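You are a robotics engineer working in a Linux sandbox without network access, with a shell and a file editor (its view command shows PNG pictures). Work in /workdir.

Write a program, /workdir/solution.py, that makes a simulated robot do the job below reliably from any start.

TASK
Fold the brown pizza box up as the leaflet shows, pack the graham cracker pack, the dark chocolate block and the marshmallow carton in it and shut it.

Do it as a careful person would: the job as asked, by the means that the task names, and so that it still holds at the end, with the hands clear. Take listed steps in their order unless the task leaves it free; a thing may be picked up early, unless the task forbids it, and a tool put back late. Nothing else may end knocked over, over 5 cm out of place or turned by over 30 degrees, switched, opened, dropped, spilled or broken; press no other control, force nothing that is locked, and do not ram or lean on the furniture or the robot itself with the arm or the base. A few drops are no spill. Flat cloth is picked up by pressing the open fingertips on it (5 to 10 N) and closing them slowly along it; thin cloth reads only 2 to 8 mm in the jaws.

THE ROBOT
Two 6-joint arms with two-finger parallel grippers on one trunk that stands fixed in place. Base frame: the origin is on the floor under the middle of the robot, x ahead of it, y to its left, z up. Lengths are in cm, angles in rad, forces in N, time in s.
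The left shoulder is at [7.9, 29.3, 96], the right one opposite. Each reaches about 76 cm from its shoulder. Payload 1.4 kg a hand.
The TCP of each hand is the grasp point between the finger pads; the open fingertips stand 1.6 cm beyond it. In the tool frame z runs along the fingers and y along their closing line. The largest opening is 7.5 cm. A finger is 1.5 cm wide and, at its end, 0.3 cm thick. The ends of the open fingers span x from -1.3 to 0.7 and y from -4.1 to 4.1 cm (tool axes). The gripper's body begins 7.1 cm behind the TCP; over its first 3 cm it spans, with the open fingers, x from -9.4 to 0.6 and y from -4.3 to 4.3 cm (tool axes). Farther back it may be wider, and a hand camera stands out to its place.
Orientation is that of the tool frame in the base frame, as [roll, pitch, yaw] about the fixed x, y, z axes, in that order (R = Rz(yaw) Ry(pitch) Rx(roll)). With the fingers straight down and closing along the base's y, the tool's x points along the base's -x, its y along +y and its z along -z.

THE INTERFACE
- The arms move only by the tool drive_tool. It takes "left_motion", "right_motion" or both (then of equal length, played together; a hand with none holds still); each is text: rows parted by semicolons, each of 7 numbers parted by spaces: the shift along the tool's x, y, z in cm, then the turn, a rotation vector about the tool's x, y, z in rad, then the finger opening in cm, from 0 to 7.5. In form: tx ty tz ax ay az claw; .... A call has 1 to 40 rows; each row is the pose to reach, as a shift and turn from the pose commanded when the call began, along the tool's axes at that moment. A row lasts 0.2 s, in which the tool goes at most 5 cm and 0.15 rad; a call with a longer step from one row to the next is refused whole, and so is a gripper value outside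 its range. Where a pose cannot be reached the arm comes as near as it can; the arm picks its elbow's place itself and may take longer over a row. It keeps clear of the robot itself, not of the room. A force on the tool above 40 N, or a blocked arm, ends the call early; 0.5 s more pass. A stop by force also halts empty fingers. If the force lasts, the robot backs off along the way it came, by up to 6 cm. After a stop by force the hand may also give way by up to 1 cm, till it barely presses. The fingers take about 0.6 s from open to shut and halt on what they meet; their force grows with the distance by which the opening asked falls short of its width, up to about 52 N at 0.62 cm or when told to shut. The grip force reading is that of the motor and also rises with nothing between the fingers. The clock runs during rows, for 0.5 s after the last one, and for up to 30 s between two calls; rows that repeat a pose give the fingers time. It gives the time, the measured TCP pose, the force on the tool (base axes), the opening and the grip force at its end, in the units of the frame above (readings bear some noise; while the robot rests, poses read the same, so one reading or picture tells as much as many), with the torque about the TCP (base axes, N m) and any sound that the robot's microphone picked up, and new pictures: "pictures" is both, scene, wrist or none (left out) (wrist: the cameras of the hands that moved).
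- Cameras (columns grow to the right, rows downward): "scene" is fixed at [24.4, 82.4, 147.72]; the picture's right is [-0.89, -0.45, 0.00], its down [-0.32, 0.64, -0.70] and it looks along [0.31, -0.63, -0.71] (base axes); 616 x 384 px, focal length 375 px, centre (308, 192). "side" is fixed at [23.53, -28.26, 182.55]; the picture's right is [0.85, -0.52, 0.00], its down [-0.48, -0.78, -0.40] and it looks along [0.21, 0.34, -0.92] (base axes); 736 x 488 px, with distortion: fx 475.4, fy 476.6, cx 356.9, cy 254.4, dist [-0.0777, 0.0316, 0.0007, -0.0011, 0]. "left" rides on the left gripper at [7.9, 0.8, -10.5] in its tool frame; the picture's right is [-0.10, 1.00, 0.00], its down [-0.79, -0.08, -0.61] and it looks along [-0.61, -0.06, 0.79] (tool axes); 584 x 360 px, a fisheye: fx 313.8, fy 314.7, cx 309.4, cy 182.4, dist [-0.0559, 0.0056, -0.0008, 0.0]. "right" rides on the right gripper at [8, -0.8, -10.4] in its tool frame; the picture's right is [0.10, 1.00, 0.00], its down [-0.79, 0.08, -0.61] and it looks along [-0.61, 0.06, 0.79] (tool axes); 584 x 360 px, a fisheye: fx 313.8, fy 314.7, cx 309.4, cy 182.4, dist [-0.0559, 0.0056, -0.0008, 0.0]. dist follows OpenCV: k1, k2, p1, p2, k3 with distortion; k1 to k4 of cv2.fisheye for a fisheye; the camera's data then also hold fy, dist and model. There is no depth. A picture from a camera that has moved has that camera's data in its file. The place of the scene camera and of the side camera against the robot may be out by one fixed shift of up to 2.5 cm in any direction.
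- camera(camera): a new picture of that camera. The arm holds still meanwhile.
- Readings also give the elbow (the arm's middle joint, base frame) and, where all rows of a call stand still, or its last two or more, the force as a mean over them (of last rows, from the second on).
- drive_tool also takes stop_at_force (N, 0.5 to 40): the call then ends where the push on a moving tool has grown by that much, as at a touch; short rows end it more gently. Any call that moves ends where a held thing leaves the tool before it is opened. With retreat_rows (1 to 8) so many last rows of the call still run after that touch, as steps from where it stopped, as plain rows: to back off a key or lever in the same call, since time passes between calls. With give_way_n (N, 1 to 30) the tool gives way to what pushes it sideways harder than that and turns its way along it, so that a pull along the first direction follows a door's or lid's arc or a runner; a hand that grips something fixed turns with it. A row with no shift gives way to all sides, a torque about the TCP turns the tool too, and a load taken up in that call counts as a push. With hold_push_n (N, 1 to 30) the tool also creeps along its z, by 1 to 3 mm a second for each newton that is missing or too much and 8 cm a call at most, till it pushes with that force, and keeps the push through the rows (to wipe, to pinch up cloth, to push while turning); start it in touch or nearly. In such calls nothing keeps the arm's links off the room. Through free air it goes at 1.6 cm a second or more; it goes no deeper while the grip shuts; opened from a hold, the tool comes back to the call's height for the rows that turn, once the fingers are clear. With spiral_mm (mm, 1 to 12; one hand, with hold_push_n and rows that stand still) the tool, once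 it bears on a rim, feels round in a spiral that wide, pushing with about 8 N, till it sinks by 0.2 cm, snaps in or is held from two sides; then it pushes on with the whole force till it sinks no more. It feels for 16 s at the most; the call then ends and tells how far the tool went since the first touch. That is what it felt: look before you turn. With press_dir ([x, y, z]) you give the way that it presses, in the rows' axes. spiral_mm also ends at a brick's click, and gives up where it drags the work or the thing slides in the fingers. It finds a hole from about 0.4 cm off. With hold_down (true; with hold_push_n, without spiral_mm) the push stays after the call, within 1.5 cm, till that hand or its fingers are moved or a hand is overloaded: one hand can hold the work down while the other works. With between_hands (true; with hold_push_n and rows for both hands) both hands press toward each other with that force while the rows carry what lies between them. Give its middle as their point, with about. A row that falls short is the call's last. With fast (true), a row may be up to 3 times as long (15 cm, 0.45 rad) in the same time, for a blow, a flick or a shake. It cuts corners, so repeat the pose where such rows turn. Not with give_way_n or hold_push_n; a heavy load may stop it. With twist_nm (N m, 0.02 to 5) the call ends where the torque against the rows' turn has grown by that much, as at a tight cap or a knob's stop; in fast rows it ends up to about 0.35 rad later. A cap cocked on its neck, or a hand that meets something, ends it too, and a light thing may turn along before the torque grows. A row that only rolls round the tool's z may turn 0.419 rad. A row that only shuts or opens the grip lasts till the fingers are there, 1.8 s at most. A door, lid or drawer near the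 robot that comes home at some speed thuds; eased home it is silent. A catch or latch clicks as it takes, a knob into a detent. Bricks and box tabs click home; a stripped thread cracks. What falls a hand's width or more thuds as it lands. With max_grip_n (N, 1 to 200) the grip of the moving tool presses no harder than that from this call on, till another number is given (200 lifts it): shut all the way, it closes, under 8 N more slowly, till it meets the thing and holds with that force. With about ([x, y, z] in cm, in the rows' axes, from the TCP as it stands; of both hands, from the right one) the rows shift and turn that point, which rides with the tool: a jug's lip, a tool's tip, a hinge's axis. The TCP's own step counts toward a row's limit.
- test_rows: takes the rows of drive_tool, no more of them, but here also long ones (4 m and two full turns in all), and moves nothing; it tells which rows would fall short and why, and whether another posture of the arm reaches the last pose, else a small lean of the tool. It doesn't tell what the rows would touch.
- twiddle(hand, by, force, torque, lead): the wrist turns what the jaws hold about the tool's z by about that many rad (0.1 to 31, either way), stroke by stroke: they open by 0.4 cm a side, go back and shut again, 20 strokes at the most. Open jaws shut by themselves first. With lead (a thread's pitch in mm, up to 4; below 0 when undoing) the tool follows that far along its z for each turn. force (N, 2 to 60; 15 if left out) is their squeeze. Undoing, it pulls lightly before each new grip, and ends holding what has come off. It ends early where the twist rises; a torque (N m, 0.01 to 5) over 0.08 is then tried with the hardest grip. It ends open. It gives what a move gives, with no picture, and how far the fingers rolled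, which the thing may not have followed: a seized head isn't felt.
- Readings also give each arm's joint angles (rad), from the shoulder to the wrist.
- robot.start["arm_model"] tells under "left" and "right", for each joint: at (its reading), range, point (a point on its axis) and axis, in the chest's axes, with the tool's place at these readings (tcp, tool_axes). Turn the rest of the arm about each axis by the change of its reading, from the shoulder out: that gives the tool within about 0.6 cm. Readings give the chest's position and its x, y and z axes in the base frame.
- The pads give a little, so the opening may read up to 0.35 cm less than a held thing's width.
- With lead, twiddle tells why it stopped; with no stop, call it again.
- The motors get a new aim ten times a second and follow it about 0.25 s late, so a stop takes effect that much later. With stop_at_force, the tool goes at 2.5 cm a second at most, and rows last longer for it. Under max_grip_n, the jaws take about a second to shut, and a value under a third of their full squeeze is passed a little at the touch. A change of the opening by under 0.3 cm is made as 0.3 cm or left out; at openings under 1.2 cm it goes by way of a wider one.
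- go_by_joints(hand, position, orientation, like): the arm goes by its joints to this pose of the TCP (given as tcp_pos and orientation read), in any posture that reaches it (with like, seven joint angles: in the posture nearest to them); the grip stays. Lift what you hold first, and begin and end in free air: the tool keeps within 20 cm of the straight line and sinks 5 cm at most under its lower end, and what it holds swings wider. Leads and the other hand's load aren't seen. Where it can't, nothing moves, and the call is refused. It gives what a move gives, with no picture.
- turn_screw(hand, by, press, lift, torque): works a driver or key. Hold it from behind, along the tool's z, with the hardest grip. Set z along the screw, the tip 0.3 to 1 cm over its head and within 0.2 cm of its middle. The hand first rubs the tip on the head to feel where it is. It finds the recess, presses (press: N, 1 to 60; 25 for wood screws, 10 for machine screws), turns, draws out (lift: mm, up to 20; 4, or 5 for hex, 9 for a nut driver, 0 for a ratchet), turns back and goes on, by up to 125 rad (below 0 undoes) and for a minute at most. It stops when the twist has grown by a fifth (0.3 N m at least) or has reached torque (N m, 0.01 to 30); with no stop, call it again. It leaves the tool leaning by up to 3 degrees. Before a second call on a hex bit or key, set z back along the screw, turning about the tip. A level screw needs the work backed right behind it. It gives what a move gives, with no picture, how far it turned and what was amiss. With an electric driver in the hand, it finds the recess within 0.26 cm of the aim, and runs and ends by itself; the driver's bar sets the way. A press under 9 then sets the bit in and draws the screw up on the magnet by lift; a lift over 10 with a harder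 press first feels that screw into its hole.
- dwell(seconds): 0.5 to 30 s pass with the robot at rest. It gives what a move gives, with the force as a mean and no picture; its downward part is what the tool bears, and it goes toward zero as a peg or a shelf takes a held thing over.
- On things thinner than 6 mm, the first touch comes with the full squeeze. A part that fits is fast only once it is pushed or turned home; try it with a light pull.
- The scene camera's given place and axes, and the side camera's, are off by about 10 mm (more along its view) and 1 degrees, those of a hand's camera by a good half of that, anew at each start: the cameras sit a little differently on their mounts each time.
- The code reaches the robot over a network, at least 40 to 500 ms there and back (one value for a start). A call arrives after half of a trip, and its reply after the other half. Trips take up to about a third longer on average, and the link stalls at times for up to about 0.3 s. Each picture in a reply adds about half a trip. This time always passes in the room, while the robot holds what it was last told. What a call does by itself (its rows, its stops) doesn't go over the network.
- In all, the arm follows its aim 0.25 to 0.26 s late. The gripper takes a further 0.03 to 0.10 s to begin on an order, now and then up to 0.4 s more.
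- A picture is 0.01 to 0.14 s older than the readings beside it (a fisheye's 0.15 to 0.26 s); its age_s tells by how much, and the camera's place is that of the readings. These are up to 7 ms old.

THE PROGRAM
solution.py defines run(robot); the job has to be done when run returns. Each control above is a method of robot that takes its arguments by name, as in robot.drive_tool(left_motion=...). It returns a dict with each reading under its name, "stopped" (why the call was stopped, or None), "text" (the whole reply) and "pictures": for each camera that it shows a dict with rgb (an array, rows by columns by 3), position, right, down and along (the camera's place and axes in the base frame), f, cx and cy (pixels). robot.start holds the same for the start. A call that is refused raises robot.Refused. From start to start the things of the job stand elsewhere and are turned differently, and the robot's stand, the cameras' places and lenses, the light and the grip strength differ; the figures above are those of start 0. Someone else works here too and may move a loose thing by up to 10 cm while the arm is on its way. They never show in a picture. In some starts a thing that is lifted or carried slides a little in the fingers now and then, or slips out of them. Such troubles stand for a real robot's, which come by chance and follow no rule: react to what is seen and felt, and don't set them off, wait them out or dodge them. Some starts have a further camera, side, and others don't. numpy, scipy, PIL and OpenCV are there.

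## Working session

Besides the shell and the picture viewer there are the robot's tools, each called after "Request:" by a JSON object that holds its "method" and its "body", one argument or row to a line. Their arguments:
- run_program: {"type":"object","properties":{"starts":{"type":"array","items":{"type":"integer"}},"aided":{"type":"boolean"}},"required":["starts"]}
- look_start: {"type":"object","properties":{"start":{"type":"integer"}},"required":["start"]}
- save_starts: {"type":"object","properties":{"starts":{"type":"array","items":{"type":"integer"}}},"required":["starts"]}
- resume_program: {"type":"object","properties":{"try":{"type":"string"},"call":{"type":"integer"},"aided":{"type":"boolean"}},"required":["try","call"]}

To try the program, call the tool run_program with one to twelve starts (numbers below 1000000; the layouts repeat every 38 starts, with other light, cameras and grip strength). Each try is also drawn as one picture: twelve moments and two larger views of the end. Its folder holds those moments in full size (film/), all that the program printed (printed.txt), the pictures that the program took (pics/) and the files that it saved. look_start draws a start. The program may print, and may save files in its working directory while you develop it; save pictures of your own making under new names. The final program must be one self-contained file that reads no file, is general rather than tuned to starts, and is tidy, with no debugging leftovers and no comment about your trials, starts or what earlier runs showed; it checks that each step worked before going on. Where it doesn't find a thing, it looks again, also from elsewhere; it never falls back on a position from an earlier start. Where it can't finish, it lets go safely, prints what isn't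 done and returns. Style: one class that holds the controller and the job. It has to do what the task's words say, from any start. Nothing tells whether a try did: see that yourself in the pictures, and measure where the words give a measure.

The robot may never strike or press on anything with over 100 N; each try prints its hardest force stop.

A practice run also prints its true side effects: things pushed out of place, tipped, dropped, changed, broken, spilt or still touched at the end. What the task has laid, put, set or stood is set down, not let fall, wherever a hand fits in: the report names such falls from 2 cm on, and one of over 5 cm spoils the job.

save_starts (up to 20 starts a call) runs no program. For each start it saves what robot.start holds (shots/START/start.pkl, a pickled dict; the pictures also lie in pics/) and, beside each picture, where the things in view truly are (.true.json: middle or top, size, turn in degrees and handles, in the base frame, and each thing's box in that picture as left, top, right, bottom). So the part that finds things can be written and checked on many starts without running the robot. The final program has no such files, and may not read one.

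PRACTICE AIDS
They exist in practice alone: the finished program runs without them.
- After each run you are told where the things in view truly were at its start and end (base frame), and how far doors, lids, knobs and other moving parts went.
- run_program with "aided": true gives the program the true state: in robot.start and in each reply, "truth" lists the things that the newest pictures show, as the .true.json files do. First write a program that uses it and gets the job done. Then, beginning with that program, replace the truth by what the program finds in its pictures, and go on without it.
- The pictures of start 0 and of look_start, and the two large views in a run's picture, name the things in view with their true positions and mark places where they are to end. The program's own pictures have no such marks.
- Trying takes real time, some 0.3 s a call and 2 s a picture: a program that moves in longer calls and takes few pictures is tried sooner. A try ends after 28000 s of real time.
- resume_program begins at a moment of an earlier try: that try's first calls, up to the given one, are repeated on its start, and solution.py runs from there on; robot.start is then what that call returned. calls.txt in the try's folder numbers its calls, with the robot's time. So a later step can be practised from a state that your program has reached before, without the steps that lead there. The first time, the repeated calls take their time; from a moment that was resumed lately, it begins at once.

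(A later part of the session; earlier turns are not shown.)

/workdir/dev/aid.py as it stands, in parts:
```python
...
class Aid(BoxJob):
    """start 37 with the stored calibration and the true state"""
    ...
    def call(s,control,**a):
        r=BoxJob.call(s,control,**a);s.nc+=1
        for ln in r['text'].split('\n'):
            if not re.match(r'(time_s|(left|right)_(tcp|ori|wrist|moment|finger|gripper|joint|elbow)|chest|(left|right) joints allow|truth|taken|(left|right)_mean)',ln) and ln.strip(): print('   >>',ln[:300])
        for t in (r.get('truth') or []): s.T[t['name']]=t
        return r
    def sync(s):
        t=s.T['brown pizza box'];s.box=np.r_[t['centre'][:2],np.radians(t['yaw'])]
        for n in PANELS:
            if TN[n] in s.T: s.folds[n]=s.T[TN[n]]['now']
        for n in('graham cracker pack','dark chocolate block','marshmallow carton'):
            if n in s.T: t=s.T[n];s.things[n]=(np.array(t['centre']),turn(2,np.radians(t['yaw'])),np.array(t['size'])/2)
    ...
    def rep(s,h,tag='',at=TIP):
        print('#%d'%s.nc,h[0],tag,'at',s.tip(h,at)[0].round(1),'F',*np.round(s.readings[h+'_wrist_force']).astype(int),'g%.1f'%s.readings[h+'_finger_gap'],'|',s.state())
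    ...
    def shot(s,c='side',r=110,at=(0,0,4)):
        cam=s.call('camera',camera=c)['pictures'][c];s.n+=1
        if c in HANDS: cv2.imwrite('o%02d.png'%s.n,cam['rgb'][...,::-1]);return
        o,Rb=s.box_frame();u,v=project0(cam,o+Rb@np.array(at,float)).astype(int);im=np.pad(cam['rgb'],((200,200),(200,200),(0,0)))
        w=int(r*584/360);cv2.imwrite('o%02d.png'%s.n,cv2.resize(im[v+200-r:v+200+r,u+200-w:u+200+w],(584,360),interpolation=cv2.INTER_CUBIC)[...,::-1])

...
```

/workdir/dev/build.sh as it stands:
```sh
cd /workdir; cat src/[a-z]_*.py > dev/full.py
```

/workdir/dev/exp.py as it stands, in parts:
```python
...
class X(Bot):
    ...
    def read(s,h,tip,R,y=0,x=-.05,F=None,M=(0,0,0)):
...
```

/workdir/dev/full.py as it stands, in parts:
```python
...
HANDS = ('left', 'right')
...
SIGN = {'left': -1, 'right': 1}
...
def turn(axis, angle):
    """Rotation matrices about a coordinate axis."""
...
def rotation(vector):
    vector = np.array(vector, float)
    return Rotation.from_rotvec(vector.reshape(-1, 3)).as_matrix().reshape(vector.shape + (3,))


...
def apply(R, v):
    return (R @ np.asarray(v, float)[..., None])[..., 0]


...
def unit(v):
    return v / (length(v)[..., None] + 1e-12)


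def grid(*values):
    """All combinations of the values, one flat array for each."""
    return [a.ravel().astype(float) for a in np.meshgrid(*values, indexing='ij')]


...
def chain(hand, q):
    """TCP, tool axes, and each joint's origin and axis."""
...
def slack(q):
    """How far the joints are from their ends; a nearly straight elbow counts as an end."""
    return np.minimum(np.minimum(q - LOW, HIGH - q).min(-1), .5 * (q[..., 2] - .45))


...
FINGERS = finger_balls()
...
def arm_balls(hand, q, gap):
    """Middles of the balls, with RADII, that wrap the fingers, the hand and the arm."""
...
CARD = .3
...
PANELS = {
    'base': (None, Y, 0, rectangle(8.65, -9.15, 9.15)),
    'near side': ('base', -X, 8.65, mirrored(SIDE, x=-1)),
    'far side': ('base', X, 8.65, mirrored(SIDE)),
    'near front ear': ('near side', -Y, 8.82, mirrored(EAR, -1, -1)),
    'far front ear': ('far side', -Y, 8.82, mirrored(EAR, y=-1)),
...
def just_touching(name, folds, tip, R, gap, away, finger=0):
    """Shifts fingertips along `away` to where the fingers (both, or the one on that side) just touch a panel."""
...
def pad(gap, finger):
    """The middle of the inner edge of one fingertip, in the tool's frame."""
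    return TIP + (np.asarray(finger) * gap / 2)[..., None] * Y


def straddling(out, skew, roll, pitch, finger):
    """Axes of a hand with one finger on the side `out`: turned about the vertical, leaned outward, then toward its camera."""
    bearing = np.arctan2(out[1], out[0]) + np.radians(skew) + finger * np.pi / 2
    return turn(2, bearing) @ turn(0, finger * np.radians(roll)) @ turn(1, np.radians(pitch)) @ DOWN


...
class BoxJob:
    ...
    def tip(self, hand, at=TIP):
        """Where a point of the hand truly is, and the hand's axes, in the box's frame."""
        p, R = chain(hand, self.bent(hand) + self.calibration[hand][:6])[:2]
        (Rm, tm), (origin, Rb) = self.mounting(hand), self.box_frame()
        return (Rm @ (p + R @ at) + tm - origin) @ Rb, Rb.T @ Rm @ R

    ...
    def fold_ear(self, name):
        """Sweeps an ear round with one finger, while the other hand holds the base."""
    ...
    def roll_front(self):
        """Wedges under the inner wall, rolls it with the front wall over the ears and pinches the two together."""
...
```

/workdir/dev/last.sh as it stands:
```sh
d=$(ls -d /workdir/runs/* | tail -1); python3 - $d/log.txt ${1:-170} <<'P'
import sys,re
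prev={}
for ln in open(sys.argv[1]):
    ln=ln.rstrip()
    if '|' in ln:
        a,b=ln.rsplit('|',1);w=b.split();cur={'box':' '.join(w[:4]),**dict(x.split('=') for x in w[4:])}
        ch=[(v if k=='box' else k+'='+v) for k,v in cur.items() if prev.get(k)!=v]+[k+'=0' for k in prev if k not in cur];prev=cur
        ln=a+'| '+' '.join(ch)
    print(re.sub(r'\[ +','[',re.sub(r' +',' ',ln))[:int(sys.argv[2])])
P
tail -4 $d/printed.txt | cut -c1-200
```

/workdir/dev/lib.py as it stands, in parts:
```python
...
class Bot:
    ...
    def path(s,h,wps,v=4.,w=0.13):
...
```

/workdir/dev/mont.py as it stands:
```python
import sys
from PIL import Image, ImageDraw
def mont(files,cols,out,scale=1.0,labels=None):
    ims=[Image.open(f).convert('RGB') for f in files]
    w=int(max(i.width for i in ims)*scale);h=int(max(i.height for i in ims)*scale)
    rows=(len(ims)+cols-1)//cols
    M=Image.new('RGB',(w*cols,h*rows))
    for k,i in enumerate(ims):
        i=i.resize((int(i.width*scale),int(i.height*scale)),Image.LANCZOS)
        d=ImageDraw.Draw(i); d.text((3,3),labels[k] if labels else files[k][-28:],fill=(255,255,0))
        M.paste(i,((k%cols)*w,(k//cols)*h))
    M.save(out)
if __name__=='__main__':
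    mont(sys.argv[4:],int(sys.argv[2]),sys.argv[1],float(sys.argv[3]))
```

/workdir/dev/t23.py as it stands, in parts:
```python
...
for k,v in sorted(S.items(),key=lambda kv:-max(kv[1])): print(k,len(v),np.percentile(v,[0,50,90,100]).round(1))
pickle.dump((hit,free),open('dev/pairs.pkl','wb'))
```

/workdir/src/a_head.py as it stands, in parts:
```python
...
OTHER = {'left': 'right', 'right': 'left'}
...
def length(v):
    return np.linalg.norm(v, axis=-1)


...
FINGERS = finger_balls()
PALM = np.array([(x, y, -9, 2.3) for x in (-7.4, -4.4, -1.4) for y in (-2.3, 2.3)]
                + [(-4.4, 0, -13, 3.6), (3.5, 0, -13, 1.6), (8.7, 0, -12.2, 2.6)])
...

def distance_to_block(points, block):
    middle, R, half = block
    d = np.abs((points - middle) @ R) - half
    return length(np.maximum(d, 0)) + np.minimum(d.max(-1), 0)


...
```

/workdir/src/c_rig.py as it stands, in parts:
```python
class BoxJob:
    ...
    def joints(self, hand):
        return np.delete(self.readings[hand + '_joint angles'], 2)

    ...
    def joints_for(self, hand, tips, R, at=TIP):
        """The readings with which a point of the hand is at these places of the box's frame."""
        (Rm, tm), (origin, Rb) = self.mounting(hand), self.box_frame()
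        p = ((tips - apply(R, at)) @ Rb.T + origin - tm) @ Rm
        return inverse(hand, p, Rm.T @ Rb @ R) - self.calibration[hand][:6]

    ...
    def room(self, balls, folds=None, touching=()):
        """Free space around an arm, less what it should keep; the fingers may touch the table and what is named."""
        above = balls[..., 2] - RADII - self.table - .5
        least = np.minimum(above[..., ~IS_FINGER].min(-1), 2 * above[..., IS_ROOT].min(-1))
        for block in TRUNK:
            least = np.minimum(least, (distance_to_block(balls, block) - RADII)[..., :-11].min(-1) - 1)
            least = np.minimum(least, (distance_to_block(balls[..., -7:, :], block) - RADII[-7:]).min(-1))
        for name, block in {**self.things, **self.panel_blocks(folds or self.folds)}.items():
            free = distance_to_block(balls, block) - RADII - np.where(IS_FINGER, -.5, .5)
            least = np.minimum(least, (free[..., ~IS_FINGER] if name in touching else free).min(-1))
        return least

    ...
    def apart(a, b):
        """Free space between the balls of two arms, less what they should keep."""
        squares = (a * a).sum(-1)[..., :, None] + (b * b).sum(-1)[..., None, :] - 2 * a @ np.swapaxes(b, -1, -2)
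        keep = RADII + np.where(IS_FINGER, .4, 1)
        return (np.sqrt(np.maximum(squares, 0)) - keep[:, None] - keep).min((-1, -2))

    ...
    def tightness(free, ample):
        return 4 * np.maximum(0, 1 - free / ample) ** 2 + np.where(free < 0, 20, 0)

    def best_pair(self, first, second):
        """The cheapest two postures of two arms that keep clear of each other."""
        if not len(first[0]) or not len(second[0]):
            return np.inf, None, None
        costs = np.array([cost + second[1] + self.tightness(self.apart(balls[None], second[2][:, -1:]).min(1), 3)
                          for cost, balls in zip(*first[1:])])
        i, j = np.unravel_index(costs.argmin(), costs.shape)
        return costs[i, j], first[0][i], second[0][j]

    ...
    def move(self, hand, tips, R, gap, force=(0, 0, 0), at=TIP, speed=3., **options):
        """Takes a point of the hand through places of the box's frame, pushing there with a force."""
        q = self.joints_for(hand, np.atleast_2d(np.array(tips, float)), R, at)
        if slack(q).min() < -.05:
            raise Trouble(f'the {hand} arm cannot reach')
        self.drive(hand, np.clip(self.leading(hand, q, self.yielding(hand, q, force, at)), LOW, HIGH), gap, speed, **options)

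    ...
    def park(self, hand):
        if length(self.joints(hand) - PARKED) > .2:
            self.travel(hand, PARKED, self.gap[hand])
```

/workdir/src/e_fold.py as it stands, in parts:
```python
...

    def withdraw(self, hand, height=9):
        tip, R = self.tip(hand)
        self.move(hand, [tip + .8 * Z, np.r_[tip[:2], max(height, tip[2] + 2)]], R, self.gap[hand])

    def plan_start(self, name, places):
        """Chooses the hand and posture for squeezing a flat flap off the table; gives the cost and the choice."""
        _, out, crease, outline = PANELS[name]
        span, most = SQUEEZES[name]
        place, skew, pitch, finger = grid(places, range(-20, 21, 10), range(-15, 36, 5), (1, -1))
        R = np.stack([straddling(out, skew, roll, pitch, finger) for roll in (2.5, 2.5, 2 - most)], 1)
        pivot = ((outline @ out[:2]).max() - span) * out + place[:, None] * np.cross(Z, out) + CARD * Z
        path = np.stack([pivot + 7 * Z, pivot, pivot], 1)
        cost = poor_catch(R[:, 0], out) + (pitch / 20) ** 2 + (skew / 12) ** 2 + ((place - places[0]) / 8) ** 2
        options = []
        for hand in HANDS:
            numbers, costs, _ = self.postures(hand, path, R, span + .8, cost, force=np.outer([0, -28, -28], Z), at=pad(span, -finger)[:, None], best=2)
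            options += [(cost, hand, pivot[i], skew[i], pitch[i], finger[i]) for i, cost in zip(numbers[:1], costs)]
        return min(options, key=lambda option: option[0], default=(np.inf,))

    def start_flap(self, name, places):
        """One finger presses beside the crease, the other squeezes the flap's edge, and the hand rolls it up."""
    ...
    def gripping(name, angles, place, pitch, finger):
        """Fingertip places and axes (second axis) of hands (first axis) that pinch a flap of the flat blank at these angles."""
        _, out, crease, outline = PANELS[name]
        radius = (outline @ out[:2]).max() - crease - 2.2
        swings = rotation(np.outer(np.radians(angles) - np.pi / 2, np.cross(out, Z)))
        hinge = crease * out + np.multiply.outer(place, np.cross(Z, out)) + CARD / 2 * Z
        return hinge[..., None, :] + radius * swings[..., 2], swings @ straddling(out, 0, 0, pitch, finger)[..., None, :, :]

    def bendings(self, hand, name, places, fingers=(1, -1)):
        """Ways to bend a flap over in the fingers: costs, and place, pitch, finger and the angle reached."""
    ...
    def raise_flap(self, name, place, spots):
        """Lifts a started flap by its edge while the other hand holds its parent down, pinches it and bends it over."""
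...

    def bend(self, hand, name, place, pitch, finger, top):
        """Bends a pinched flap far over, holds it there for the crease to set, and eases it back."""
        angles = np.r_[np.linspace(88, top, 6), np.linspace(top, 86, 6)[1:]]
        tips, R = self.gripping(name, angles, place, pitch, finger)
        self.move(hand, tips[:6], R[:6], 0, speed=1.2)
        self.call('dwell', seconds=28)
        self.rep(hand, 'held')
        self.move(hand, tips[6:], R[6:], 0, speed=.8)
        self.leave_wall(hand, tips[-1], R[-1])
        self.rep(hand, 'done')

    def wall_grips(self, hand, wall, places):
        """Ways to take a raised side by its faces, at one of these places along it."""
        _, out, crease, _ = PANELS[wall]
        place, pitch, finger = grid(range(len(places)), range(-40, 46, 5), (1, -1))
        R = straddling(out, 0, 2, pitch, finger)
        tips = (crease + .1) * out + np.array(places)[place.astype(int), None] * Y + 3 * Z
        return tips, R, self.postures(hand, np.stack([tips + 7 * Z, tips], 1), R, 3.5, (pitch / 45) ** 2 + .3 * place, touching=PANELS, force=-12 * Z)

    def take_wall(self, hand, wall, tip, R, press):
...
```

```bash
cd /workdir; cat > dev/t24.py <<'E'
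import sys;sys.path.insert(0,'dev')
from aid import *
from scipy.optimize import minimize
hit,free=pickle.load(open('dev/pairs.pkl','rb'))
def links(hand,q):
    s=SIGN[hand];R0=turn(2,s*q[...,0]);R1=R0@turn(1,q[...,1]);R2=R1@turn(1,q[...,2]-np.pi/2);R3=R2@turn(1,q[...,3]);R4=R3@turn(2,s*(np.pi/2-q[...,4]))
    p,R,o,_=chain(hand,q)
    return np.stack([R1,R2,R3,R4,R],-3),np.stack([o[...,1,:],o[...,2,:],o[...,3,:],o[...,4,:],p],-2)
B=[(0,0,0,26.4*t,4.6) for t in(.5,.75,1)]+[(1,24.5*t,0,6,4.3) for t in(.2,.4,.6,.8,1)]+[(2,3.7,0,2,4.3),(2,7.4,0,5,4.8),(2,5,0,6,4.3),(3,0,0,0,4.3),(3,3,0,0,3.5)]
B+=[(4,x,y,-9,2.6) for x in(-7.4,-4.4,-1.4) for y in(-2.3,2.3)]+[(4,-4.4,0,-13,3.6),(4,3.5,0,-13,1.6),(4,8.7,0,-12.2,2)]
B=np.array(B,float);L=B[:,0].astype(int);nb=len(B)
Fi=FINGERS[::1]
def prep(S):
    out=[]
    for side in HANDS:
        q=np.array([x[1] if x[0]==side else x[3] for x in S]);g=np.array([x[2] if x[0]==side else x[4] for x in S])
        R,o=links(side,q);out.append((R[:,L],o[:,L],arm_balls(side,q,g)[:,:len(FINGERS)]))
    return out
Dh,Df=prep(hit),prep(free)
def ev(x,D):
    P=x[:-1].reshape(nb,4);c=[np.concatenate([o+apply(R,P[:,:3]),f],1).astype(np.float32) for R,o,f in D];r=np.r_[P[:,3],FINGERS[:,3]+x[-1]]
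    sq=(c[0]**2).sum(-1)[:,:,None]+(c[1]**2).sum(-1)[:,None]-2*c[0]@c[1].swapaxes(1,2)
    G=(np.sqrt(np.maximum(sq,0))-r[:,None]-r).reshape(len(sq),-1);k=G.argmin(1);i,j=np.divmod(k,len(r));n=np.arange(len(k));u=unit(c[0][n,i]-c[1][n,j])
    J=np.zeros((len(k),len(r),4))
    for side,idx,sg in((0,i,1),(1,j,-1)):
        m=idx<nb;J[n[m],idx[m],:3]+=sg*np.einsum('ni,nij->nj',u[m],D[side][0][n[m],idx[m]]);J[n,idx,3]-=1
    return G[n,k],np.c_[J[:,:nb].reshape(len(k),-1),J[:,nb:,3].sum(1)]
x0=np.r_[B[:,1:].ravel(),.2];x=x0.copy()
for it in range(40):
    gh,Jh=ev(x,Dh);gf,Jf=ev(x,Df);m=gf<0;w=np.where(gh>0,1.5,1)
    A=np.r_[Jh*w[:,None],.7*Jf[m],.35*np.eye(len(x)),1.*np.eye(len(x))];b=np.r_[-gh*w,-.7*gf[m],.35*(x0-x),np.zeros(len(x))]
    x+=.7*np.linalg.lstsq(A,b,rcond=None)[0]
print(np.percentile(gh,[0,5,50,95,100]).round(2),np.percentile(gf,[0,1,5]).round(2));print(np.c_[L,x[:-1].reshape(nb,4)].round(1),x[-1])
E
python3 dev/t24.py
```

```text
[-1.84 -0.8  -0.07  0.8   2.34] [-1.84 -0.71 -0.27]
[[  0.    0.    0.   13.2   4.6]
 [  0.    0.    0.   19.8   4.6]
 [  0.   -0.3  -0.9  26.3   5.1]
 [  1.    4.9   0.    6.    4.3]
 [  1.    7.1   1.4   3.3   4.2]
 [  1.   13.8  -0.1   6.8   3.1]
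 [  1.   20.1  -0.4   5.3   4. ]
 [  1.   25.2   0.7   5.9   4.1]
 [  2.    1.8  -0.2   1.    4.5]
 [  2.    8.5  -0.1   7.3   3.2]
 [  2.    5.1  -0.1   7.3   3.1]
 [  3.   -0.4  -0.1  -1.6   2.4]
 [  3.    3.2  -0.2  -0.2   2.6]
 [  4.   -8.8  -4.1  -5.2   0.4]
 [  4.   -9.    5.6  -6.5   0.8]
 [  4.   -5.1  -3.8  -9.    0.7]
 [  4.   -4.2   3.   -8.4   0.7]
 [  4.   -0.6  -3.4  -6.7   0.8]
 [  4.   -1.5   1.5  -9.5   1. ]
 [  4.   -4.6  -0.8 -12.9   2.7]
 [  4.    3.8  -0.3 -11.6   0.5]
 [  4.    8.9  -0.  -11.8   0.9]] -0.20407156866094572
```

```bash
cd /workdir; python3 - <<'E'
s=open('src/a_head.py').read()
a=s.index("PALM = np.array");b=s.index("def distance_to_block")
s=s[:a]+'''PALM = np.array([(x, y, -9, 2.1) for x in (-7.4, -4.4, -1.4) for y in (-2.4, 2.4)] + [(-8.6, y, -6.4, 1.2) for y in (-4.6, 4.6)]
                + [(-4.4, 0, -13, 3.3), (3.5, 0, -12, 1.3), (8.7, 0, -12, 2.2)])
# balls round the links: how many joints lie before the link, the place in its frame, the radius
LINKS = np.array([(2, 0, 0, 13.2, 4.6), (2, 0, 0, 19.8, 4.6), (2, 0, -.5, 26.4, 5.2)] + [(3, x, 0, z, 4.1) for x, z in ((6, 4), (12, 6), (19, 5.6), (25, 6))]
                 + [(4, 1.8, 0, 1, 4.5), (4, 5, 0, 7.3, 3.3), (4, 8.5, 0, 7.3, 3.4), (4, 7.4, 0, 2.5, 3.2), (4, 7.4, 0, -1, 3.4)])
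RADII = np.r_[FINGERS[:, 3], PALM[:, 3], LINKS[:, 4]]
IS_FINGER = np.arange(len(RADII)) < len(FINGERS)
IS_ROOT = np.flatnonzero(FINGERS[:, 2] < -3)


def arm_balls(hand, q, gap):
    """Middles of the balls, with RADII, that wrap the fingers, the hand and the arm."""
    p, R, origins, _ = chain(hand, q)
    joint = LINKS[:, 0].astype(int) - 1
    pitches = (np.cumsum(q[..., 1:4], -1) - [0, np.pi / 2, np.pi / 2])[..., joint - 1]
    links = origins[..., joint, :] + apply(turn(1, pitches), LINKS[:, 1:4]) @ turn(2, -SIGN[hand] * q[..., 0])
    spread = np.r_[np.sign(FINGERS[:, 1]), np.zeros(len(PALM))][:, None] * Y / 2
    local = np.r_[FINGERS, PALM][:, :3] + np.asarray(gap, float)[..., None, None] * spread
    return np.concatenate([p[..., None, :] + local @ np.swapaxes(R, -1, -2), links], -2)


'''+s[b:]
open('src/a_head.py','w').write(s)
s=open('src/c_rig.py').read()
s=s.replace("[..., :-11].min(-1) - 1)","[..., :-len(LINKS)].min(-1) - 1)").replace("balls[..., -7:, :], block) - RADII[-7:]","balls[..., -9:, :], block) - RADII[-9:]")
open('src/c_rig.py','w').write(s)
E
bash dev/build.sh; cat > dev/t23.py <<'E'
import sys;sys.path.insert(0,'dev')
from aid import *
hit,free=pickle.load(open('dev/pairs.pkl','rb'))
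part=np.r_[['fing']*len(FINGERS),['palm']*6,['rail']*2,['motor','mount','cam'],['upper']*3,['fore']*4,['wrist','m1','m2','fl1','fl2']]
def gaps(h,qs,g,q,go):
    a=arm_balls(h,qs,g);b=arm_balls(OTHER[h],q,go)
    return length(a[:,None]-b[None])-RADII[:,None]-RADII
from collections import defaultdict
S=defaultdict(list)
for x in hit:
    G=gaps(*x[:5]);i,j=np.unravel_index(G.argmin(),G.shape);S[' '.join(sorted((part[i],part[j])))].append(G.min())
for k,v in sorted(S.items(),key=lambda kv:-max(kv[1]))[:10]: print(k,len(v),np.percentile(v,[0,50,90,100]).round(1))
print(np.percentile(sum(S.values(),[]),[0,10,50,90,97,100]))
E
python3 dev/t23.py
```

```text
fore m1 18 [-1.7 -0.6  1.6  3.1]
m2 rail 21 [-2.5 -0.5  1.   1.4]
m1 rail 4 [-1.9 -1.   0.7  1. ]
fing m2 9 [0.  0.7 1.  1. ]
fore wrist 2 [0.1 0.4 0.6 0.6]
fore m2 4 [-1.3  0.2  0.5  0.6]
m2 palm 11 [-2.2 -0.9 -0.   0.5]
fore upper 5 [-0.   0.1  0.4  0.5]
fore fore 14 [-1.1 -0.2  0.2  0.4]
upper wrist 1 [0.4 0.4 0.4 0.4]
[-2.61 -1.82 -0.77  0.3   0.96  3.1 ]
```

```bash
cd /workdir; python3 - <<'E'
s=open('src/e_fold.py').read()
a=s.index("    def withdraw");b=s.index("    def plan_start")
s=s[:a]+'''    def withdraw(self, hand, height=9):
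        """Lifts a hand off the work, slantwise if the other arm is in the way."""
        (tip, R), other = self.tip(hand), OTHER[hand]
        ways = np.c_[(*grid((0, -3, 3, -6, 6), (0, -3, 3, -6, 6)), np.full(25, max(height - tip[2], 2)))]
        q = self.joints_for(hand, tip + Z + np.multiply.outer([.3, .6, 1], ways - Z), R)
        balls = self.balls(hand, q, self.gap[hand])
        free = np.minimum(self.apart(balls, self.balls(other, self.joints(other), self.gap[other])), self.room(balls) + 1)
        way = ways[(np.minimum(np.minimum(free, 20 * slack(q)), 2).min(0) - .05 * length(ways)).argmax()]
        self.move(hand, [tip + .8 * Z, tip + way], R, self.gap[hand])

'''+s[b:]
open('src/e_fold.py','w').write(s)
E
bash dev/build.sh; cat > solution.py <<'E'
import sys
sys.path.insert(0,'/workdir/dev')
from aid import *
def run(robot):
    b=Aid(robot,52);b.talk=0
    b.raise_flap('far side',0,[(-1,0,0),(-3,0,.2),(-2,-4,.5),(-2,4,.5)]);b.sync()
    b.start_flap('inner wall',(-2,));b.sync()
    b.fold_ear('near front ear');b.sync()
    b.fold_ear('far front ear');b.sync()
    b.talk=1;b.roll_front()
    b.park('left');b.park('right');b.shot();b.shot('scene',70)
E
```

```text
(no output)
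```

Request:
{"method": "resume_program", "body": {
  "try": "043_start37",
  "call": 52,
  "aided": true
}}

```text
start 37: the program crashed; ended at 194 s after 18 calls; force stops 0; side effects: snack box right side is still touched; picture: runs/046_start37/film.png
truly, at the start (base frame, cm): brown pizza box middle [46.6, 2.2, 74.1], turned 2.0 degrees; graham cracker pack middle [22.1, -27.0, 75.1], turned -92.0 degrees; brown pizza box inside top [46.6, 2.4, 74.3], turned 2.0 degrees; dark chocolate block middle [40.6, -22.0, 74.8], turned -162.0 degrees; marshmallow carton middle [40.9, -37.2, 75.3], turned -142.0 degrees; brown pizza box left side middle [35.2, 1.8, 74.1], turned to -0.0 degrees (shut 90.0, open 0.0); brown pizza box left front ear middle [35.6, -9.9, 74.1], turned to -0.0 degrees (shut 90.0, open 0.0); brown pizza box left back ear middle [34.9, 13.6, 74.1], turned to 0.0 degrees (shut 90.0, open 0.0); brown pizza box front wall middle [47.0, -9.7, 74.1], turned to -0.0 degrees (shut 90.0, open 0.0); brown pizza box wall top middle [47.1, -12.8, 74.1], turned to -0.0 degrees (shut 90.0, open 0.0); brown pizza box inner wall middle [47.2, -15.9, 74.1], turned to -0.0 degrees (shut 90.0, open 0.0); brown pizza box back wall middle [46.3, 14.1, 74.1], turned to -0.0 degrees (shut 90.0, open 0.0); brown pizza box left lid wing middle [35.6, 25.5, 74.1], turned to 0.0 degrees (shut 90.0, open 0.0); brown pizza box right side middle [58.1, 2.5, 74.1], turned to -0.0 degrees (shut 90.0, open 0.0); brown pizza box right front ear middle [58.4, -9.2, 74.1], turned to -0.0 degrees (shut 90.0, open 0.0); brown pizza box lid middle [46.0, 25.5, 74.1], turned to 0.0 degrees (shut 90.0, open 0.0)
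truly, at the end (base frame, cm): brown pizza box middle [38.8, 10.1, 74.2], turned -1.0 degrees; graham cracker pack middle [22.1, -27.0, 75.1], turned -92.0 degrees; brown pizza box inside top [38.8, 10.3, 74.3], turned -1.0 degrees; dark chocolate block middle [40.6, -22.1, 74.8], turned -164.0 degrees; marshmallow carton middle [40.9, -37.2, 75.3], turned -142.0 degrees; brown pizza box right side middle [47.9, 9.9, 76.9], turned to 80.5 degrees (shut 90.0, open 0.0); brown pizza box left side middle [29.4, 10.3, 76.8], turned to 75.6 degrees (shut 90.0, open 0.0); brown pizza box left front ear middle [29.2, -1.4, 76.8], turned to 0.0 degrees (shut 90.0, open 0.0); brown pizza box right back ear middle [48.1, 21.7, 76.9], turned to 0.2 degrees (shut 90.0, open 0.0); brown pizza box right front ear middle [47.6, -1.8, 76.9], turned to 0.0 degrees (shut 90.0, open 0.0); brown pizza box front wall middle [38.5, -1.8, 74.2], turned to 0.0 degrees (shut 90.0, open 0.0); brown pizza box wall top middle [38.4, -4.9, 74.2], turned to 0.0 degrees (shut 90.0, open 0.0); brown pizza box left back ear middle [29.7, 22.1, 76.8], turned to 0.0 degrees (shut 90.0, open 0.0); brown pizza box back wall middle [39.0, 22.0, 74.2], turned to -0.0 degrees (shut 90.0, open 0.0); brown pizza box inner wall middle [38.4, -7.9, 74.2], turned to 0.0 degrees (shut 90.0, open 0.0); leaflet middle [72.5, 8.0, 87.3], turned -83.0 degrees
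truly, parts that move: brown pizza box left side turns from 90 (shut) to 0 (open) degrees: -0 at the start, -0 to 128.1 on the way, 75.6 at the end; brown pizza box left front ear turns from 90 (shut) to 0 (open) degrees: -0 at the start, -0 to -0 on the way, 0 at the end; brown pizza box left back ear turns from 90 (shut) to 0 (open) degrees: 0 at the start, 0 to 0 on the way, 0 at the end; brown pizza box front wall turns from 90 (shut) to 0 (open) degrees: -0 at the start, -0 to 0.1 on the way, 0 at the end; brown pizza box wall top turns from 90 (shut) to 0 (open) degrees: -0 at the start, -0 to -0 on the way, 0 at the end; brown pizza box inner wall turns from 90 (shut) to 0 (open) degrees: -0 at the start, -0 to -0 on the way, 0 at the end; brown pizza box back wall turns from 90 (shut) to 0 (open) degrees: -0 at the start, -0 to -0 on the way, -0 at the end; brown pizza box left lid wing turns from 90 (shut) to 0 (open) degrees: 0 at the start, 0 to 0 on the way, 0 at the end
Traceback (most recent call last):
  File "solution.py", line 6, in run
    b.raise_flap('far side',0,[(-1,0,0),(-3,0,.2),(-2,-4,.5),(-2,4,.5)]);b.sync()
    ~~~~~~~~~~~~^^^^^^^^^^^^^^^^^^^^^^^^^^^^^^^^^^^^^^^^^^^^^^^^^^^^^^^^
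  File "/workdir/dev/full.py", line 656, in raise_flap
    self.withdraw(OTHER[hand])
    ~~~~~~~~~~~~~^^^^^^^^^^^^^
  File "/workdir/dev/full.py", line 534, in withdraw
    self.move(hand, [tip + .8 * Z, tip + way], R, self.gap[hand])
    ~~~~~~~~~^^^^^^^^^^^^^^^^^^^^^^^^^^^^^^^^^^^^^^^^^^^^^^^^^^^^
  File "/workdir/dev/full.py", line 471, in move
    self.drive(hand, np.clip(self.leading(hand, q, self.yielding(hand, q, force, at)), LOW, HIGH), gap, speed, **options)
    ~~~~~~~~~~^^^^^^^^^^^^^^^^^^^^^^^^^^^^^^^^^^^^^^^^^^^^^^^^^^^^^^^^^^^^^^^^^^^^^^^^^^^^^^^^^^^^^^^^^^^^^^^^^^^^^^^^^^^
  File "/workdir/dev/aid.py", line 37, in drive
    try: BoxJob.drive(s,h,q,*a,**k)
         ~~~~~~~~~~~~^^^^^^^^^^^^^^
  File "/workdir/dev/full.py", line 462, in drive
    raise Trouble(f'the {hand} arm stopped: {reply["stopped"] or "out of reach"}')
full.Trouble: the right arm stopped: out of reach
```

```bash
cd /workdir; bash dev/last.sh
```

```text
far side cost 4.6 left [0. 20. 1. 141.] [10. 3. 30.] [-3. 0. 0.3] [-0.16 -0.13 0.98] [0.01 -0.99 -0.13]
#63 l edge at [14.1 0.3 0.4] F 4 0 -1 g5.0 | 38.8 10.1 y-1 t0 ns=76 fs=10
#69 l pinched at [9.2 -0.3 3.6] F -9 2 1 g0.2 | fs=81
 >> right hand out of reach, approached as far as the arm can: row 7 (row 7: the arm would meet the other arm; short by 0.5 cm and 0.0 rad)
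#70 r STOP at [-5.5 -2.3 4.8] F 1 1 0 g0.0 | fs=80
q left [0.03 -0.23 0.22 0.02 0.01 0.03]
         ~~~~~~~~~~~~^^^^^^^^^^^^^^
  File "/workdir/dev/full.py", line 462, in drive
    raise Trouble(f'the {hand} arm stopped: {reply["stopped"] or "out of reach"}')
full.Trouble: the right arm stopped: out of reach
```

```bash
cd /workdir; ls runs/046_start37 runs/046_start37/film; tail -3 runs/046_start37/calls.txt | cut -c1-700; python3 -c "
from PIL import Image
import glob
f=sorted(glob.glob('runs/046_start37/film/*'));print(f[-3:]);im=Image.open(f[-1]);print(im.size)"
```

```text
runs/046_start37:
calls.txt
film
film.png
log.txt
pics
printed.txt
solution.py

runs/046_start37/film:
00_31s.png
01_46s.png
02_55s.png
03_66s.png
04_107s.png
05_113s.png
06_127s.png
07_135s.png
08_151s.png
09_171s.png
10_180s.png
11_194s.png
68 189.1 s drive_tool
69 191.7 s drive_tool
70 193.9 s drive_tool
['runs/046_start37/film/09_171s.png', 'runs/046_start37/film/10_180s.png', 'runs/046_start37/film/11_194s.png']
(640, 400)
```

View /workdir/runs/046_start37/film/11_194s.png

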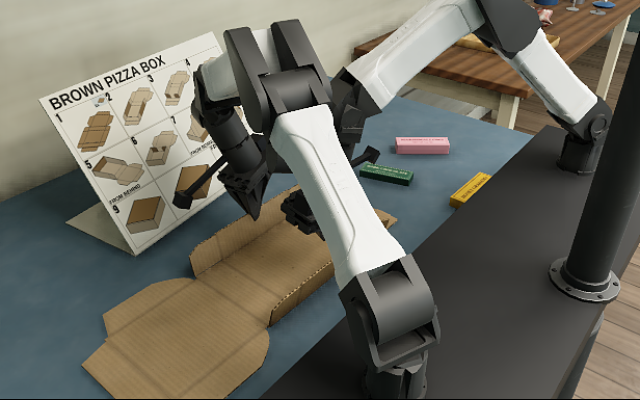

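```bash
cd /workdir; python3 - <<'E'
s=open('src/c_rig.py').read()
s=s.replace('''    def best_pair(self, first, second):
        """The cheapest two postures of two arms that keep clear of each other."""
        if not len(first[0]) or not len(second[0]):
            return np.inf, None, None
        costs = np.array([cost + second[1] + self.tightness(self.apart(balls[None], second[2][:, -1:]).min(1), 3)
                          for cost, balls in zip(*first[1:])])
''','''    def best_pair(self, first, second):
        """The cheapest two postures in which each arm goes its path clear of the other, that stands at its path's end."""
        if not len(first[0]) or not len(second[0]):
            return np.inf, None, None
        costs = np.array([cost + second[1] + self.tightness(np.minimum(self.apart(balls[None], second[2][:, -1:]).min(1),
                                                                       self.apart(balls[None, -1:], second[2]).min(1)), 3)
                          for cost, balls in zip(*first[1:])])
''')
open('src/c_rig.py','w').write(s)
E
bash dev/build.sh
```

```text
(no output)
```

Request:
{"method": "resume_program", "body": {
  "try": "043_start37",
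  "call": 52,
  "aided": true
}}

```text
start 37: the program ran to its end; ended at 393 s after 90 calls; force stops 0; side effects: none; picture: runs/047_start37/film.png
truly, at the start (base frame, cm): brown pizza box middle [46.6, 2.2, 74.1], turned 2.0 degrees; graham cracker pack middle [22.1, -27.0, 75.1], turned -92.0 degrees; brown pizza box inside top [46.6, 2.4, 74.3], turned 2.0 degrees; dark chocolate block middle [40.6, -22.0, 74.8], turned -162.0 degrees; marshmallow carton middle [40.9, -37.2, 75.3], turned -142.0 degrees; brown pizza box left side middle [35.2, 1.8, 74.1], turned to -0.0 degrees (shut 90.0, open 0.0); brown pizza box left front ear middle [35.6, -9.9, 74.1], turned to -0.0 degrees (shut 90.0, open 0.0); brown pizza box left back ear middle [34.9, 13.6, 74.1], turned to 0.0 degrees (shut 90.0, open 0.0); brown pizza box front wall middle [47.0, -9.7, 74.1], turned to -0.0 degrees (shut 90.0, open 0.0); brown pizza box wall top middle [47.1, -12.8, 74.1], turned to -0.0 degrees (shut 90.0, open 0.0); brown pizza box inner wall middle [47.2, -15.9, 74.1], turned to -0.0 degrees (shut 90.0, open 0.0); brown pizza box back wall middle [46.3, 14.1, 74.1], turned to -0.0 degrees (shut 90.0, open 0.0); brown pizza box left lid wing middle [35.6, 25.5, 74.1], turned to 0.0 degrees (shut 90.0, open 0.0); brown pizza box right side middle [58.1, 2.5, 74.1], turned to -0.0 degrees (shut 90.0, open 0.0); brown pizza box right front ear middle [58.4, -9.2, 74.1], turned to -0.0 degrees (shut 90.0, open 0.0); brown pizza box lid middle [46.0, 25.5, 74.1], turned to 0.0 degrees (shut 90.0, open 0.0)
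truly, at the end (base frame, cm): brown pizza box middle [39.1, 9.9, 74.2], turned -1.0 degrees; graham cracker pack middle [22.1, -27.0, 75.1], turned -92.0 degrees; brown pizza box inside top [39.1, 10.0, 74.3], turned -1.0 degrees; dark chocolate block middle [40.6, -22.1, 74.8], turned -164.0 degrees; marshmallow carton middle [40.9, -37.2, 75.3], turned -142.0 degrees; brown pizza box left lid wing middle [29.2, 33.8, 74.2], turned to 0.5 degrees (shut 90.0, open 0.0); brown pizza box lid flap middle [39.9, 44.1, 74.2], turned to 0.0 degrees (shut 90.0, open 0.0); brown pizza box lid middle [39.6, 33.2, 74.1], turned to -0.0 degrees (shut 90.0, open 0.0); brown pizza box left back ear middle [30.0, 21.8, 76.8], turned to 0.0 degrees (shut 90.0, open 0.0); brown pizza box back wall middle [39.3, 21.8, 74.1], turned to -0.0 degrees (shut 90.0, open 0.0); brown pizza box right lid wing middle [50.0, 33.3, 74.2], turned to 0.0 degrees (shut 90.0, open 0.0); brown pizza box right back ear middle [48.4, 21.4, 76.9], turned to -1.1 degrees (shut 90.0, open 0.0); brown pizza box left side middle [29.7, 10.1, 76.8], turned to 76.1 degrees (shut 90.0, open 0.0)
truly, parts that move: brown pizza box left side turns from 90 (shut) to 0 (open) degrees: -0 at the start, -0 to 87.3 on the way, 76.1 at the end; brown pizza box left front ear turns from 90 (shut) to 0 (open) degrees: -0 at the start, -0 to 165.9 on the way, 83.7 at the end; brown pizza box left back ear turns from 90 (shut) to 0 (open) degrees: 0 at the start, 0 to 0 on the way, 0 at the end; brown pizza box front wall turns from 90 (shut) to 0 (open) degrees: -0 at the start, -0.4 to 94 on the way, 55.6 at the end; brown pizza box wall top turns from 90 (shut) to 0 (open) degrees: -0 at the start, -0 to 44.8 on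 the way, 22.4 at the end; brown pizza box inner wall turns from 90 (shut) to 0 (open) degrees: -0 at the start, -0 to 53.5 on the way, 31.2 at the end; brown pizza box back wall turns from 90 (shut) to 0 (open) degrees: -0 at the start, -0 to 0.3 on the way, -0 at the end; brown pizza box left lid wing turns from 90 (shut) to 0 (open) degrees: 0 at the start, 0 to 0.5 on the way, 0.5 at the end
```

```bash
cd /workdir; bash dev/last.sh
```

```text
far side cost 7.9 left [0. -5. -1. 141.] [0. 3. -10.] [-2. -4. 0.3] [-0.54 0.2 0.82] [-0.7 0.44 -0.56]
#63 l edge at [13.9 0.2 0.2] F 7 0 0 g5.0 | 38.8 10.1 y-1 t0 ns=76 fs=11
#69 l pinched at [9.1 -0.1 4. ] F -6 2 2 g0.2 | fs=81
#73 l held at [6.2 -0. 2.6] F -1 -1 4 g0.2 | 39.5 10.3 y-1 t1 fs=140 ffe=-8 fbe=-9
#76 l done at [8.8 0. 10. ] F -3 2 -1 g4.5 | 39.2 10.0 y-1 t0 fs=84 ffe=-1 fbe=-1
inner wall start 0.1 right [-2. -15.15 0.3 ] 0.0 5.0 -1.0
#79 r land 2.4 at [-1.9 -15.1 0.3] F -1 0 3 g6.3 | 
#81 r shut 2.4 at [-2.2 -15.2 0. ] F 1 0 29 g5.5 | 39.2 9.8 y-1 t0
#82 r top -30.9 at [-2.1 -15.2 0.7] F 0 -7 27 g5.4 | wt=8 iw=26
#85 r left at [-2.1 -18.3 8.3] F 0 -2 -2 g6.4 | iw=8 wt=0
near front ear cost 1.5 right 1.0 [0. 5. 35.] [-8.75 5. 3. ] [-0.03 0.42 0.91] [-0.01 -0.91 0.42]
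#89 l gripped at [-8.6 4.9 3.1] F 3 0 0 g0.2 | 39.5 9.8 y-1 t0 ns=87 fs=83
#93 r [-6.4 -5.3 1.9] at [-6.6 -5.3 2. ] F -2 -5 1 g4.0 | nfe=166
#97 r done at [-2.7 -10.9 9.8] F 0 0 0 g4.0 | 39.6 9.7 y-1 t0 ns=76 nfe=87
far front ear cost 1.5 right -1.0 [0. 5. 35.] [8.75 5. 3. ] [0.03 0.42 0.91] [0.01 -0.91 0.42]
#101 l gripped at [8.5 5.1 2.8] F 8 -1 0 g0.2 | 39.4 9.8 y-2 t0 fs=88
#105 r [6.4 -5.3 1.9] at [6.5 -6.1 2. ] F -4 -4 1 g4.0 | 39.5 9.8 y-1 t0 ffe=168
#109 r done at [2.4 -10.9 9.7] F 0 0 -1 g4.0 | 39.0 9.8 y-1 t0 fs=83 ffe=89
front cost 0.3 right 0.0 0.0 -1.0 [-3. 3. 0.3] [-0.04 0.2 0.98] [-0.87 -0.49 0.07]
#115 r edge at [-0. -20.3 0.2] F -1 -4 -1 g5.1 | 
#116 r [0. -19.9 1.7] [0. 4.3 0.3] at [-0.1 -19.3 1.8] F 1 -2 -1 g5.1 | fw=6 wt=5 iw=14
#117 r [0. -19. 3.2] [0.1 2.5 1.4] at [0. -18.5 3.5] F 5 -1 -3 g5.1 | fw=12 wt=7 iw=16
#118 r [0. -17.7 4.7] [0. 1.5 1.4] at [-0. -17.8 4.5] F 0 -2 -2 g5.1 | fw=16 wt=10 iw=20
#119 r [0. -16.1 6.1] [0. 1.9 1.4] at [0.1 -16.3 6. ] F 1 -2 -2 g5.1 | fw=28
#120 r [0. -14.2 7.8] [-0. 2.5 1.2] at [0.1 -13.9 8. ] F -3 -4 -1 g5.1 | fw=50 wt=8 iw=17
#121 r [0. -12.1 8.8] [-0.1 2.2 0.9] at [0.1 -11.7 9.3] F -2 -2 -4 g5.1 | fw=66 wt=7 iw=16
#122 r [0. -9.4 9.3] [-0. 2.4 -0.4] at [-0.1 -9.1 9.7] F -5 -4 0 g5.1 | fw=81
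#123 r [0. -6.7 8.9] [0.1 2.5 -2.4] at [-0.2 -7.3 8.7] F -3 -5 2 g5.1 | nfe=97 ffe=106 fw=92 wt=11 iw=19
#124 r [0. -5.7 7.9] [0.4 3.2 -5.2] at [-0.2 -6. 7.7] F -2 -4 5 g5.0 | nfe=103 ffe=122 fw=93 wt=32 iw=25
#125 r [0. -5.3 6.8] [0.6 3.2 -6.5] at [-0.2 -5.5 7.3] F -2 -4 8 g5.0 | ns=78 fs=82 nfe=108 ffe=130 fw=94 wt=41 iw=27
#126 r closed at [0. -4.8 7.2] F 3 3 6 g0.0 | nfe=109 ffe=121 fw=93 wt=45
#128 r 90 38 [0. -7.1 4. ] at [-0.1 -3.1 8.9] F -4 1 11 g5.5 | ns=80 ffe=108 fw=92 wt=39 iw=46
#129 r 105 30 [0. -7.1 3.5] at [-0. -3.1 8.2] F -4 -1 10 g4.9 | ffe=107 iw=48
#130 r 120 23 [0. -7.3 3.1] at [0. -3.1 7.6] F -3 0 9 g4.2 | ns=81 fs=81 nfe=110 ffe=112 fw=93 wt=40 iw=49
#131 r 135 16 [0. -7.6 2.7] at [0.1 -3.2 7.1] F -5 -3 10 g3.5 | ns=82 fs=82 iw=50
#132 r 150 9 [0. -7.9 2.4] at [0.1 -3.4 6.8] F -4 -3 11 g2.7 | 
#133 r 165 3 [0. -8.4 2.3] at [0.1 -3.7 6.3] F -5 -3 12 g1.8 | iw=51
#134 r 176 0 [0. -8.7 2.2] at [0.1 -4. 6.2] F -3 -3 11 g1.2 | iw=52
#135 r shut at [0.1 -4.7 6. ] F -5 -5 13 g0.0 | 39.1 9.8 y-1 t0 ns=83 fs=83 fw=92 iw=53
#138 r done at [-0.2 -9.1 9.1] F 0 0 0 g4.0 | ns=76 fs=82 nfe=84 ffe=88 fw=56 wt=22 iw=31
```

```bash
cd /workdir; d=$(ls -d runs/* | tail -1); python3 dev/mont.py view/a.png 2 0.9 $d/o0[1-4].png
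```

```text
(no output)
```

View /workdir/view/a.png

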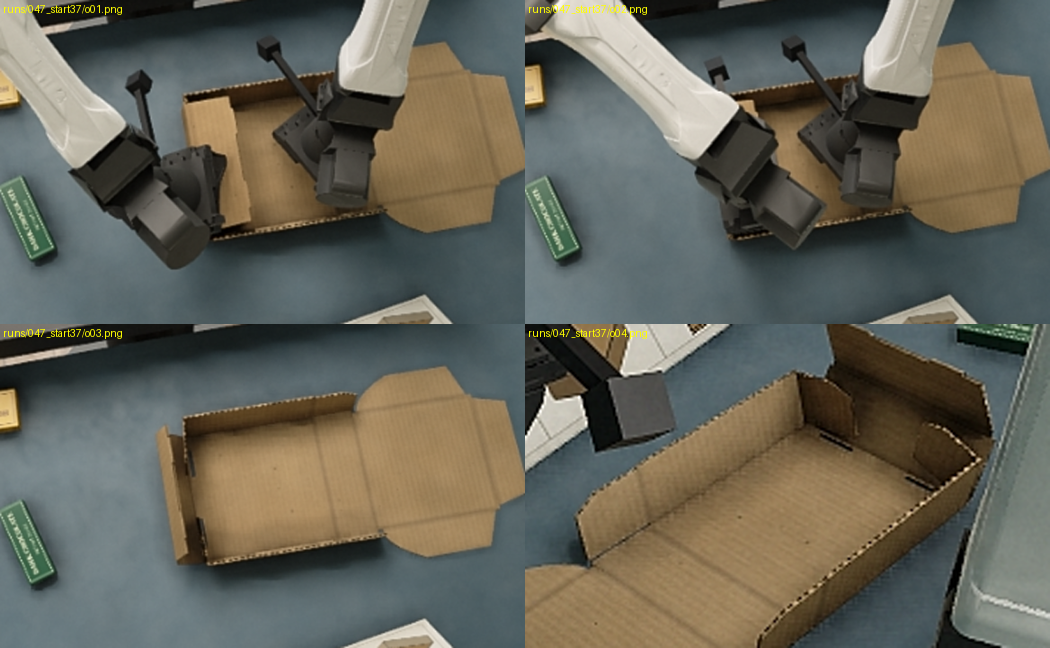

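```bash
cd /workdir; python3 - <<'E'
s=open('src/e_fold.py').read()
a=s.index("    def bend(self");b=s.index("    def wall_grips")
s=s[:a]+'''    def bend(self, hand, name, place, pitch, finger, top, most=176):
        """Bends a pinched flap over, goes on with the outer fingertip alone till it lies flat, and eases it back."""
        _, out, crease, outline = PANELS[name]
        tips, R = self.gripping(name, np.linspace(88, top, 6), place, pitch, finger)
        self.move(hand, tips, R, 0, speed=1.2)
        self.rep(hand, 'held')
        hinge = crease * out + place * np.cross(Z, out) + CARD / 2 * Z
        radius = (outline @ out[:2]).max() - crease - 2
        angles = np.r_[top, top + 2, top + 5, top + 10, 160, most, most, 160, 140, 120, 100, 90]
        tilts = np.r_[(top - 90) * np.array([1, .7, .4, .1]), [0] * 8]
        pitches = np.interp(np.arange(12), [0, 3], [pitch, pitch / 2])
        gaps = np.maximum.accumulate(.5 + 3 * np.sin(np.radians(angles - 90 - tilts)))
        moments = np.r_[.1 * top, .24 * angles[1:5], 55, 55, 30, 18, 8, 0, 0]
        frames = rotation(np.outer(np.radians(angles), np.cross(out, Z))) @ np.array([out, np.cross(Z, out), Z]).T
        R = straddling(out, 0, -tilts, pitches, finger)
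        tips = np.array([just_touching(name, {**self.folds, name: angle}, hinge + radius * frame[:, 0], axes, gap, -frame[:, 2], finger)
                         for angle, frame, axes, gap in zip(angles, frames, R, gaps)])
        forces = unit(frames[..., 2] - Z) * (moments / radius)[:, None]
        for part in ([0, 1], [2], [3], [4], [5, 6], [7], [8], [9], [10, 11]):
            self.move(hand, tips[part], R[part], gaps[part], forces[part], pad(gaps[part], finger), .8)
            self.rep(hand, '%d %s' % (angles[part[-1]], tips[part[-1]].round(1)), pad(gaps[part[-1]], finger))
        self.move(hand, tips[-1] + 7 * Z, R[-1], gaps[-1], at=pad(gaps[-1], finger))
        self.call('drive_tool', **{hand + '_motion': '0 0 0 0 0 0 %f' % gaps[-1]}, max_grip_n=200)
        self.rep(hand, 'done')

    def bend_again(self, name, place=0):
        ways = {hand: self.bendings(hand, name, [place]) for hand in HANDS}
        hand = min(ways, key=ways.get)
        print(name, 'again', hand, np.array(ways[hand]))
        (tip,), (R,) = self.gripping(name, [88], *ways[hand][1:4])
        self.take_wall(hand, name, tip, R, 0)
        self.bend(hand, name, *ways[hand][1:])

'''+s[b:]
open('src/e_fold.py','w').write(s)
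E
bash dev/build.sh; cat > solution.py <<'E'
import sys
sys.path.insert(0,'/workdir/dev')
from aid import *
def run(robot):
    b=Aid(robot,76);b.talk=0
    b.bend_again('near side');b.sync()
    b.bend_again('far side');b.sync()
E
```

```text
(no output)
```

Request:
{"method": "resume_program", "body": {
  "try": "047_start37",
  "call": 76,
  "aided": true
}}

```text
start 37: the program ran to its end; ended at 312 s after 36 calls; force stops 0; side effects: none; picture: runs/048_start37/film.png
truly, at the start (base frame, cm): brown pizza box middle [46.6, 2.2, 74.1], turned 2.0 degrees; graham cracker pack middle [22.1, -27.0, 75.1], turned -92.0 degrees; brown pizza box inside top [46.6, 2.4, 74.3], turned 2.0 degrees; dark chocolate block middle [40.6, -22.0, 74.8], turned -162.0 degrees; marshmallow carton middle [40.9, -37.2, 75.3], turned -142.0 degrees; brown pizza box left side middle [35.2, 1.8, 74.1], turned to -0.0 degrees (shut 90.0, open 0.0); brown pizza box left front ear middle [35.6, -9.9, 74.1], turned to -0.0 degrees (shut 90.0, open 0.0); brown pizza box left back ear middle [34.9, 13.6, 74.1], turned to 0.0 degrees (shut 90.0, open 0.0); brown pizza box front wall middle [47.0, -9.7, 74.1], turned to -0.0 degrees (shut 90.0, open 0.0); brown pizza box wall top middle [47.1, -12.8, 74.1], turned to -0.0 degrees (shut 90.0, open 0.0); brown pizza box inner wall middle [47.2, -15.9, 74.1], turned to -0.0 degrees (shut 90.0, open 0.0); brown pizza box back wall middle [46.3, 14.1, 74.1], turned to -0.0 degrees (shut 90.0, open 0.0); brown pizza box left lid wing middle [35.6, 25.5, 74.1], turned to 0.0 degrees (shut 90.0, open 0.0); brown pizza box right side middle [58.1, 2.5, 74.1], turned to -0.0 degrees (shut 90.0, open 0.0); brown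 pizza box right front ear middle [58.4, -9.2, 74.1], turned to -0.0 degrees (shut 90.0, open 0.0); brown pizza box lid middle [46.0, 25.5, 74.1], turned to 0.0 degrees (shut 90.0, open 0.0)
truly, at the end (base frame, cm): brown pizza box middle [39.7, 10.4, 74.2], turned 1.0 degrees; graham cracker pack middle [22.1, -27.0, 75.1], turned -92.0 degrees; brown pizza box inside top [39.7, 10.6, 74.3], turned 1.0 degrees; dark chocolate block middle [40.6, -22.1, 74.8], turned -164.0 degrees; marshmallow carton middle [40.9, -37.2, 75.3], turned -142.0 degrees; brown pizza box right side middle [48.9, 10.6, 76.9], turned to 79.3 degrees (shut 90.0, open 0.0); brown pizza box right front ear middle [49.2, -1.2, 76.8], turned to -1.3 degrees (shut 90.0, open 0.0); brown pizza box right back ear middle [48.5, 22.3, 76.9], turned to 1.4 degrees (shut 90.0, open 0.0); brown pizza box front wall middle [39.9, -1.5, 74.2], turned to -0.0 degrees (shut 90.0, open 0.0); brown pizza box back wall middle [39.4, 22.3, 74.1], turned to 0.0 degrees (shut 90.0, open 0.0); leaflet middle [72.5, 8.0, 87.3], turned -83.0 degrees; brown pizza box wall top middle [40.0, -4.6, 74.2], turned to 0.0 degrees (shut 90.0, open 0.0); brown pizza box left side middle [30.2, 10.2, 76.8], turned to 71.4 degrees (shut 90.0, open 0.0); brown pizza box inner wall middle [40.1, -7.7, 74.2], turned to 0.0 degrees (shut 90.0, open 0.0); brown pizza box left front ear middle [30.4, -1.5, 76.8], turned to 0.0 degrees (shut 90.0, open 0.0); brown pizza box left back ear middle [29.9, 22.0, 76.8], turned to 0.0 degrees (shut 90.0, open 0.0)
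truly, parts that move: brown pizza box left side turns from 90 (shut) to 0 (open) degrees: -0 at the start, -0 to 127.7 on the way, 71.4 at the end; brown pizza box left front ear turns from 90 (shut) to 0 (open) degrees: -0 at the start, -0 to -0 on the way, 0 at the end; brown pizza box left back ear turns from 90 (shut) to 0 (open) degrees: 0 at the start, 0 to 0 on the way, 0 at the end; brown pizza box front wall turns from 90 (shut) to 0 (open) degrees: -0 at the start, -0.4 to 0.3 on the way, -0 at the end; brown pizza box wall top turns from 90 (shut) to 0 (open) degrees: -0 at the start, -0 to -0 on the way, 0 at the end; brown pizza box inner wall turns from 90 (shut) to 0 (open) degrees: -0 at the start, -0 to -0 on the way, 0 at the end; brown pizza box back wall turns from 90 (shut) to 0 (open) degrees: -0 at the start, -0.2 to 0.7 on the way, 0 at the end; brown pizza box left lid wing turns from 90 (shut) to 0 (open) degrees: 0 at the start, 0 to 0.5 on the way, 0.5 at the end
```

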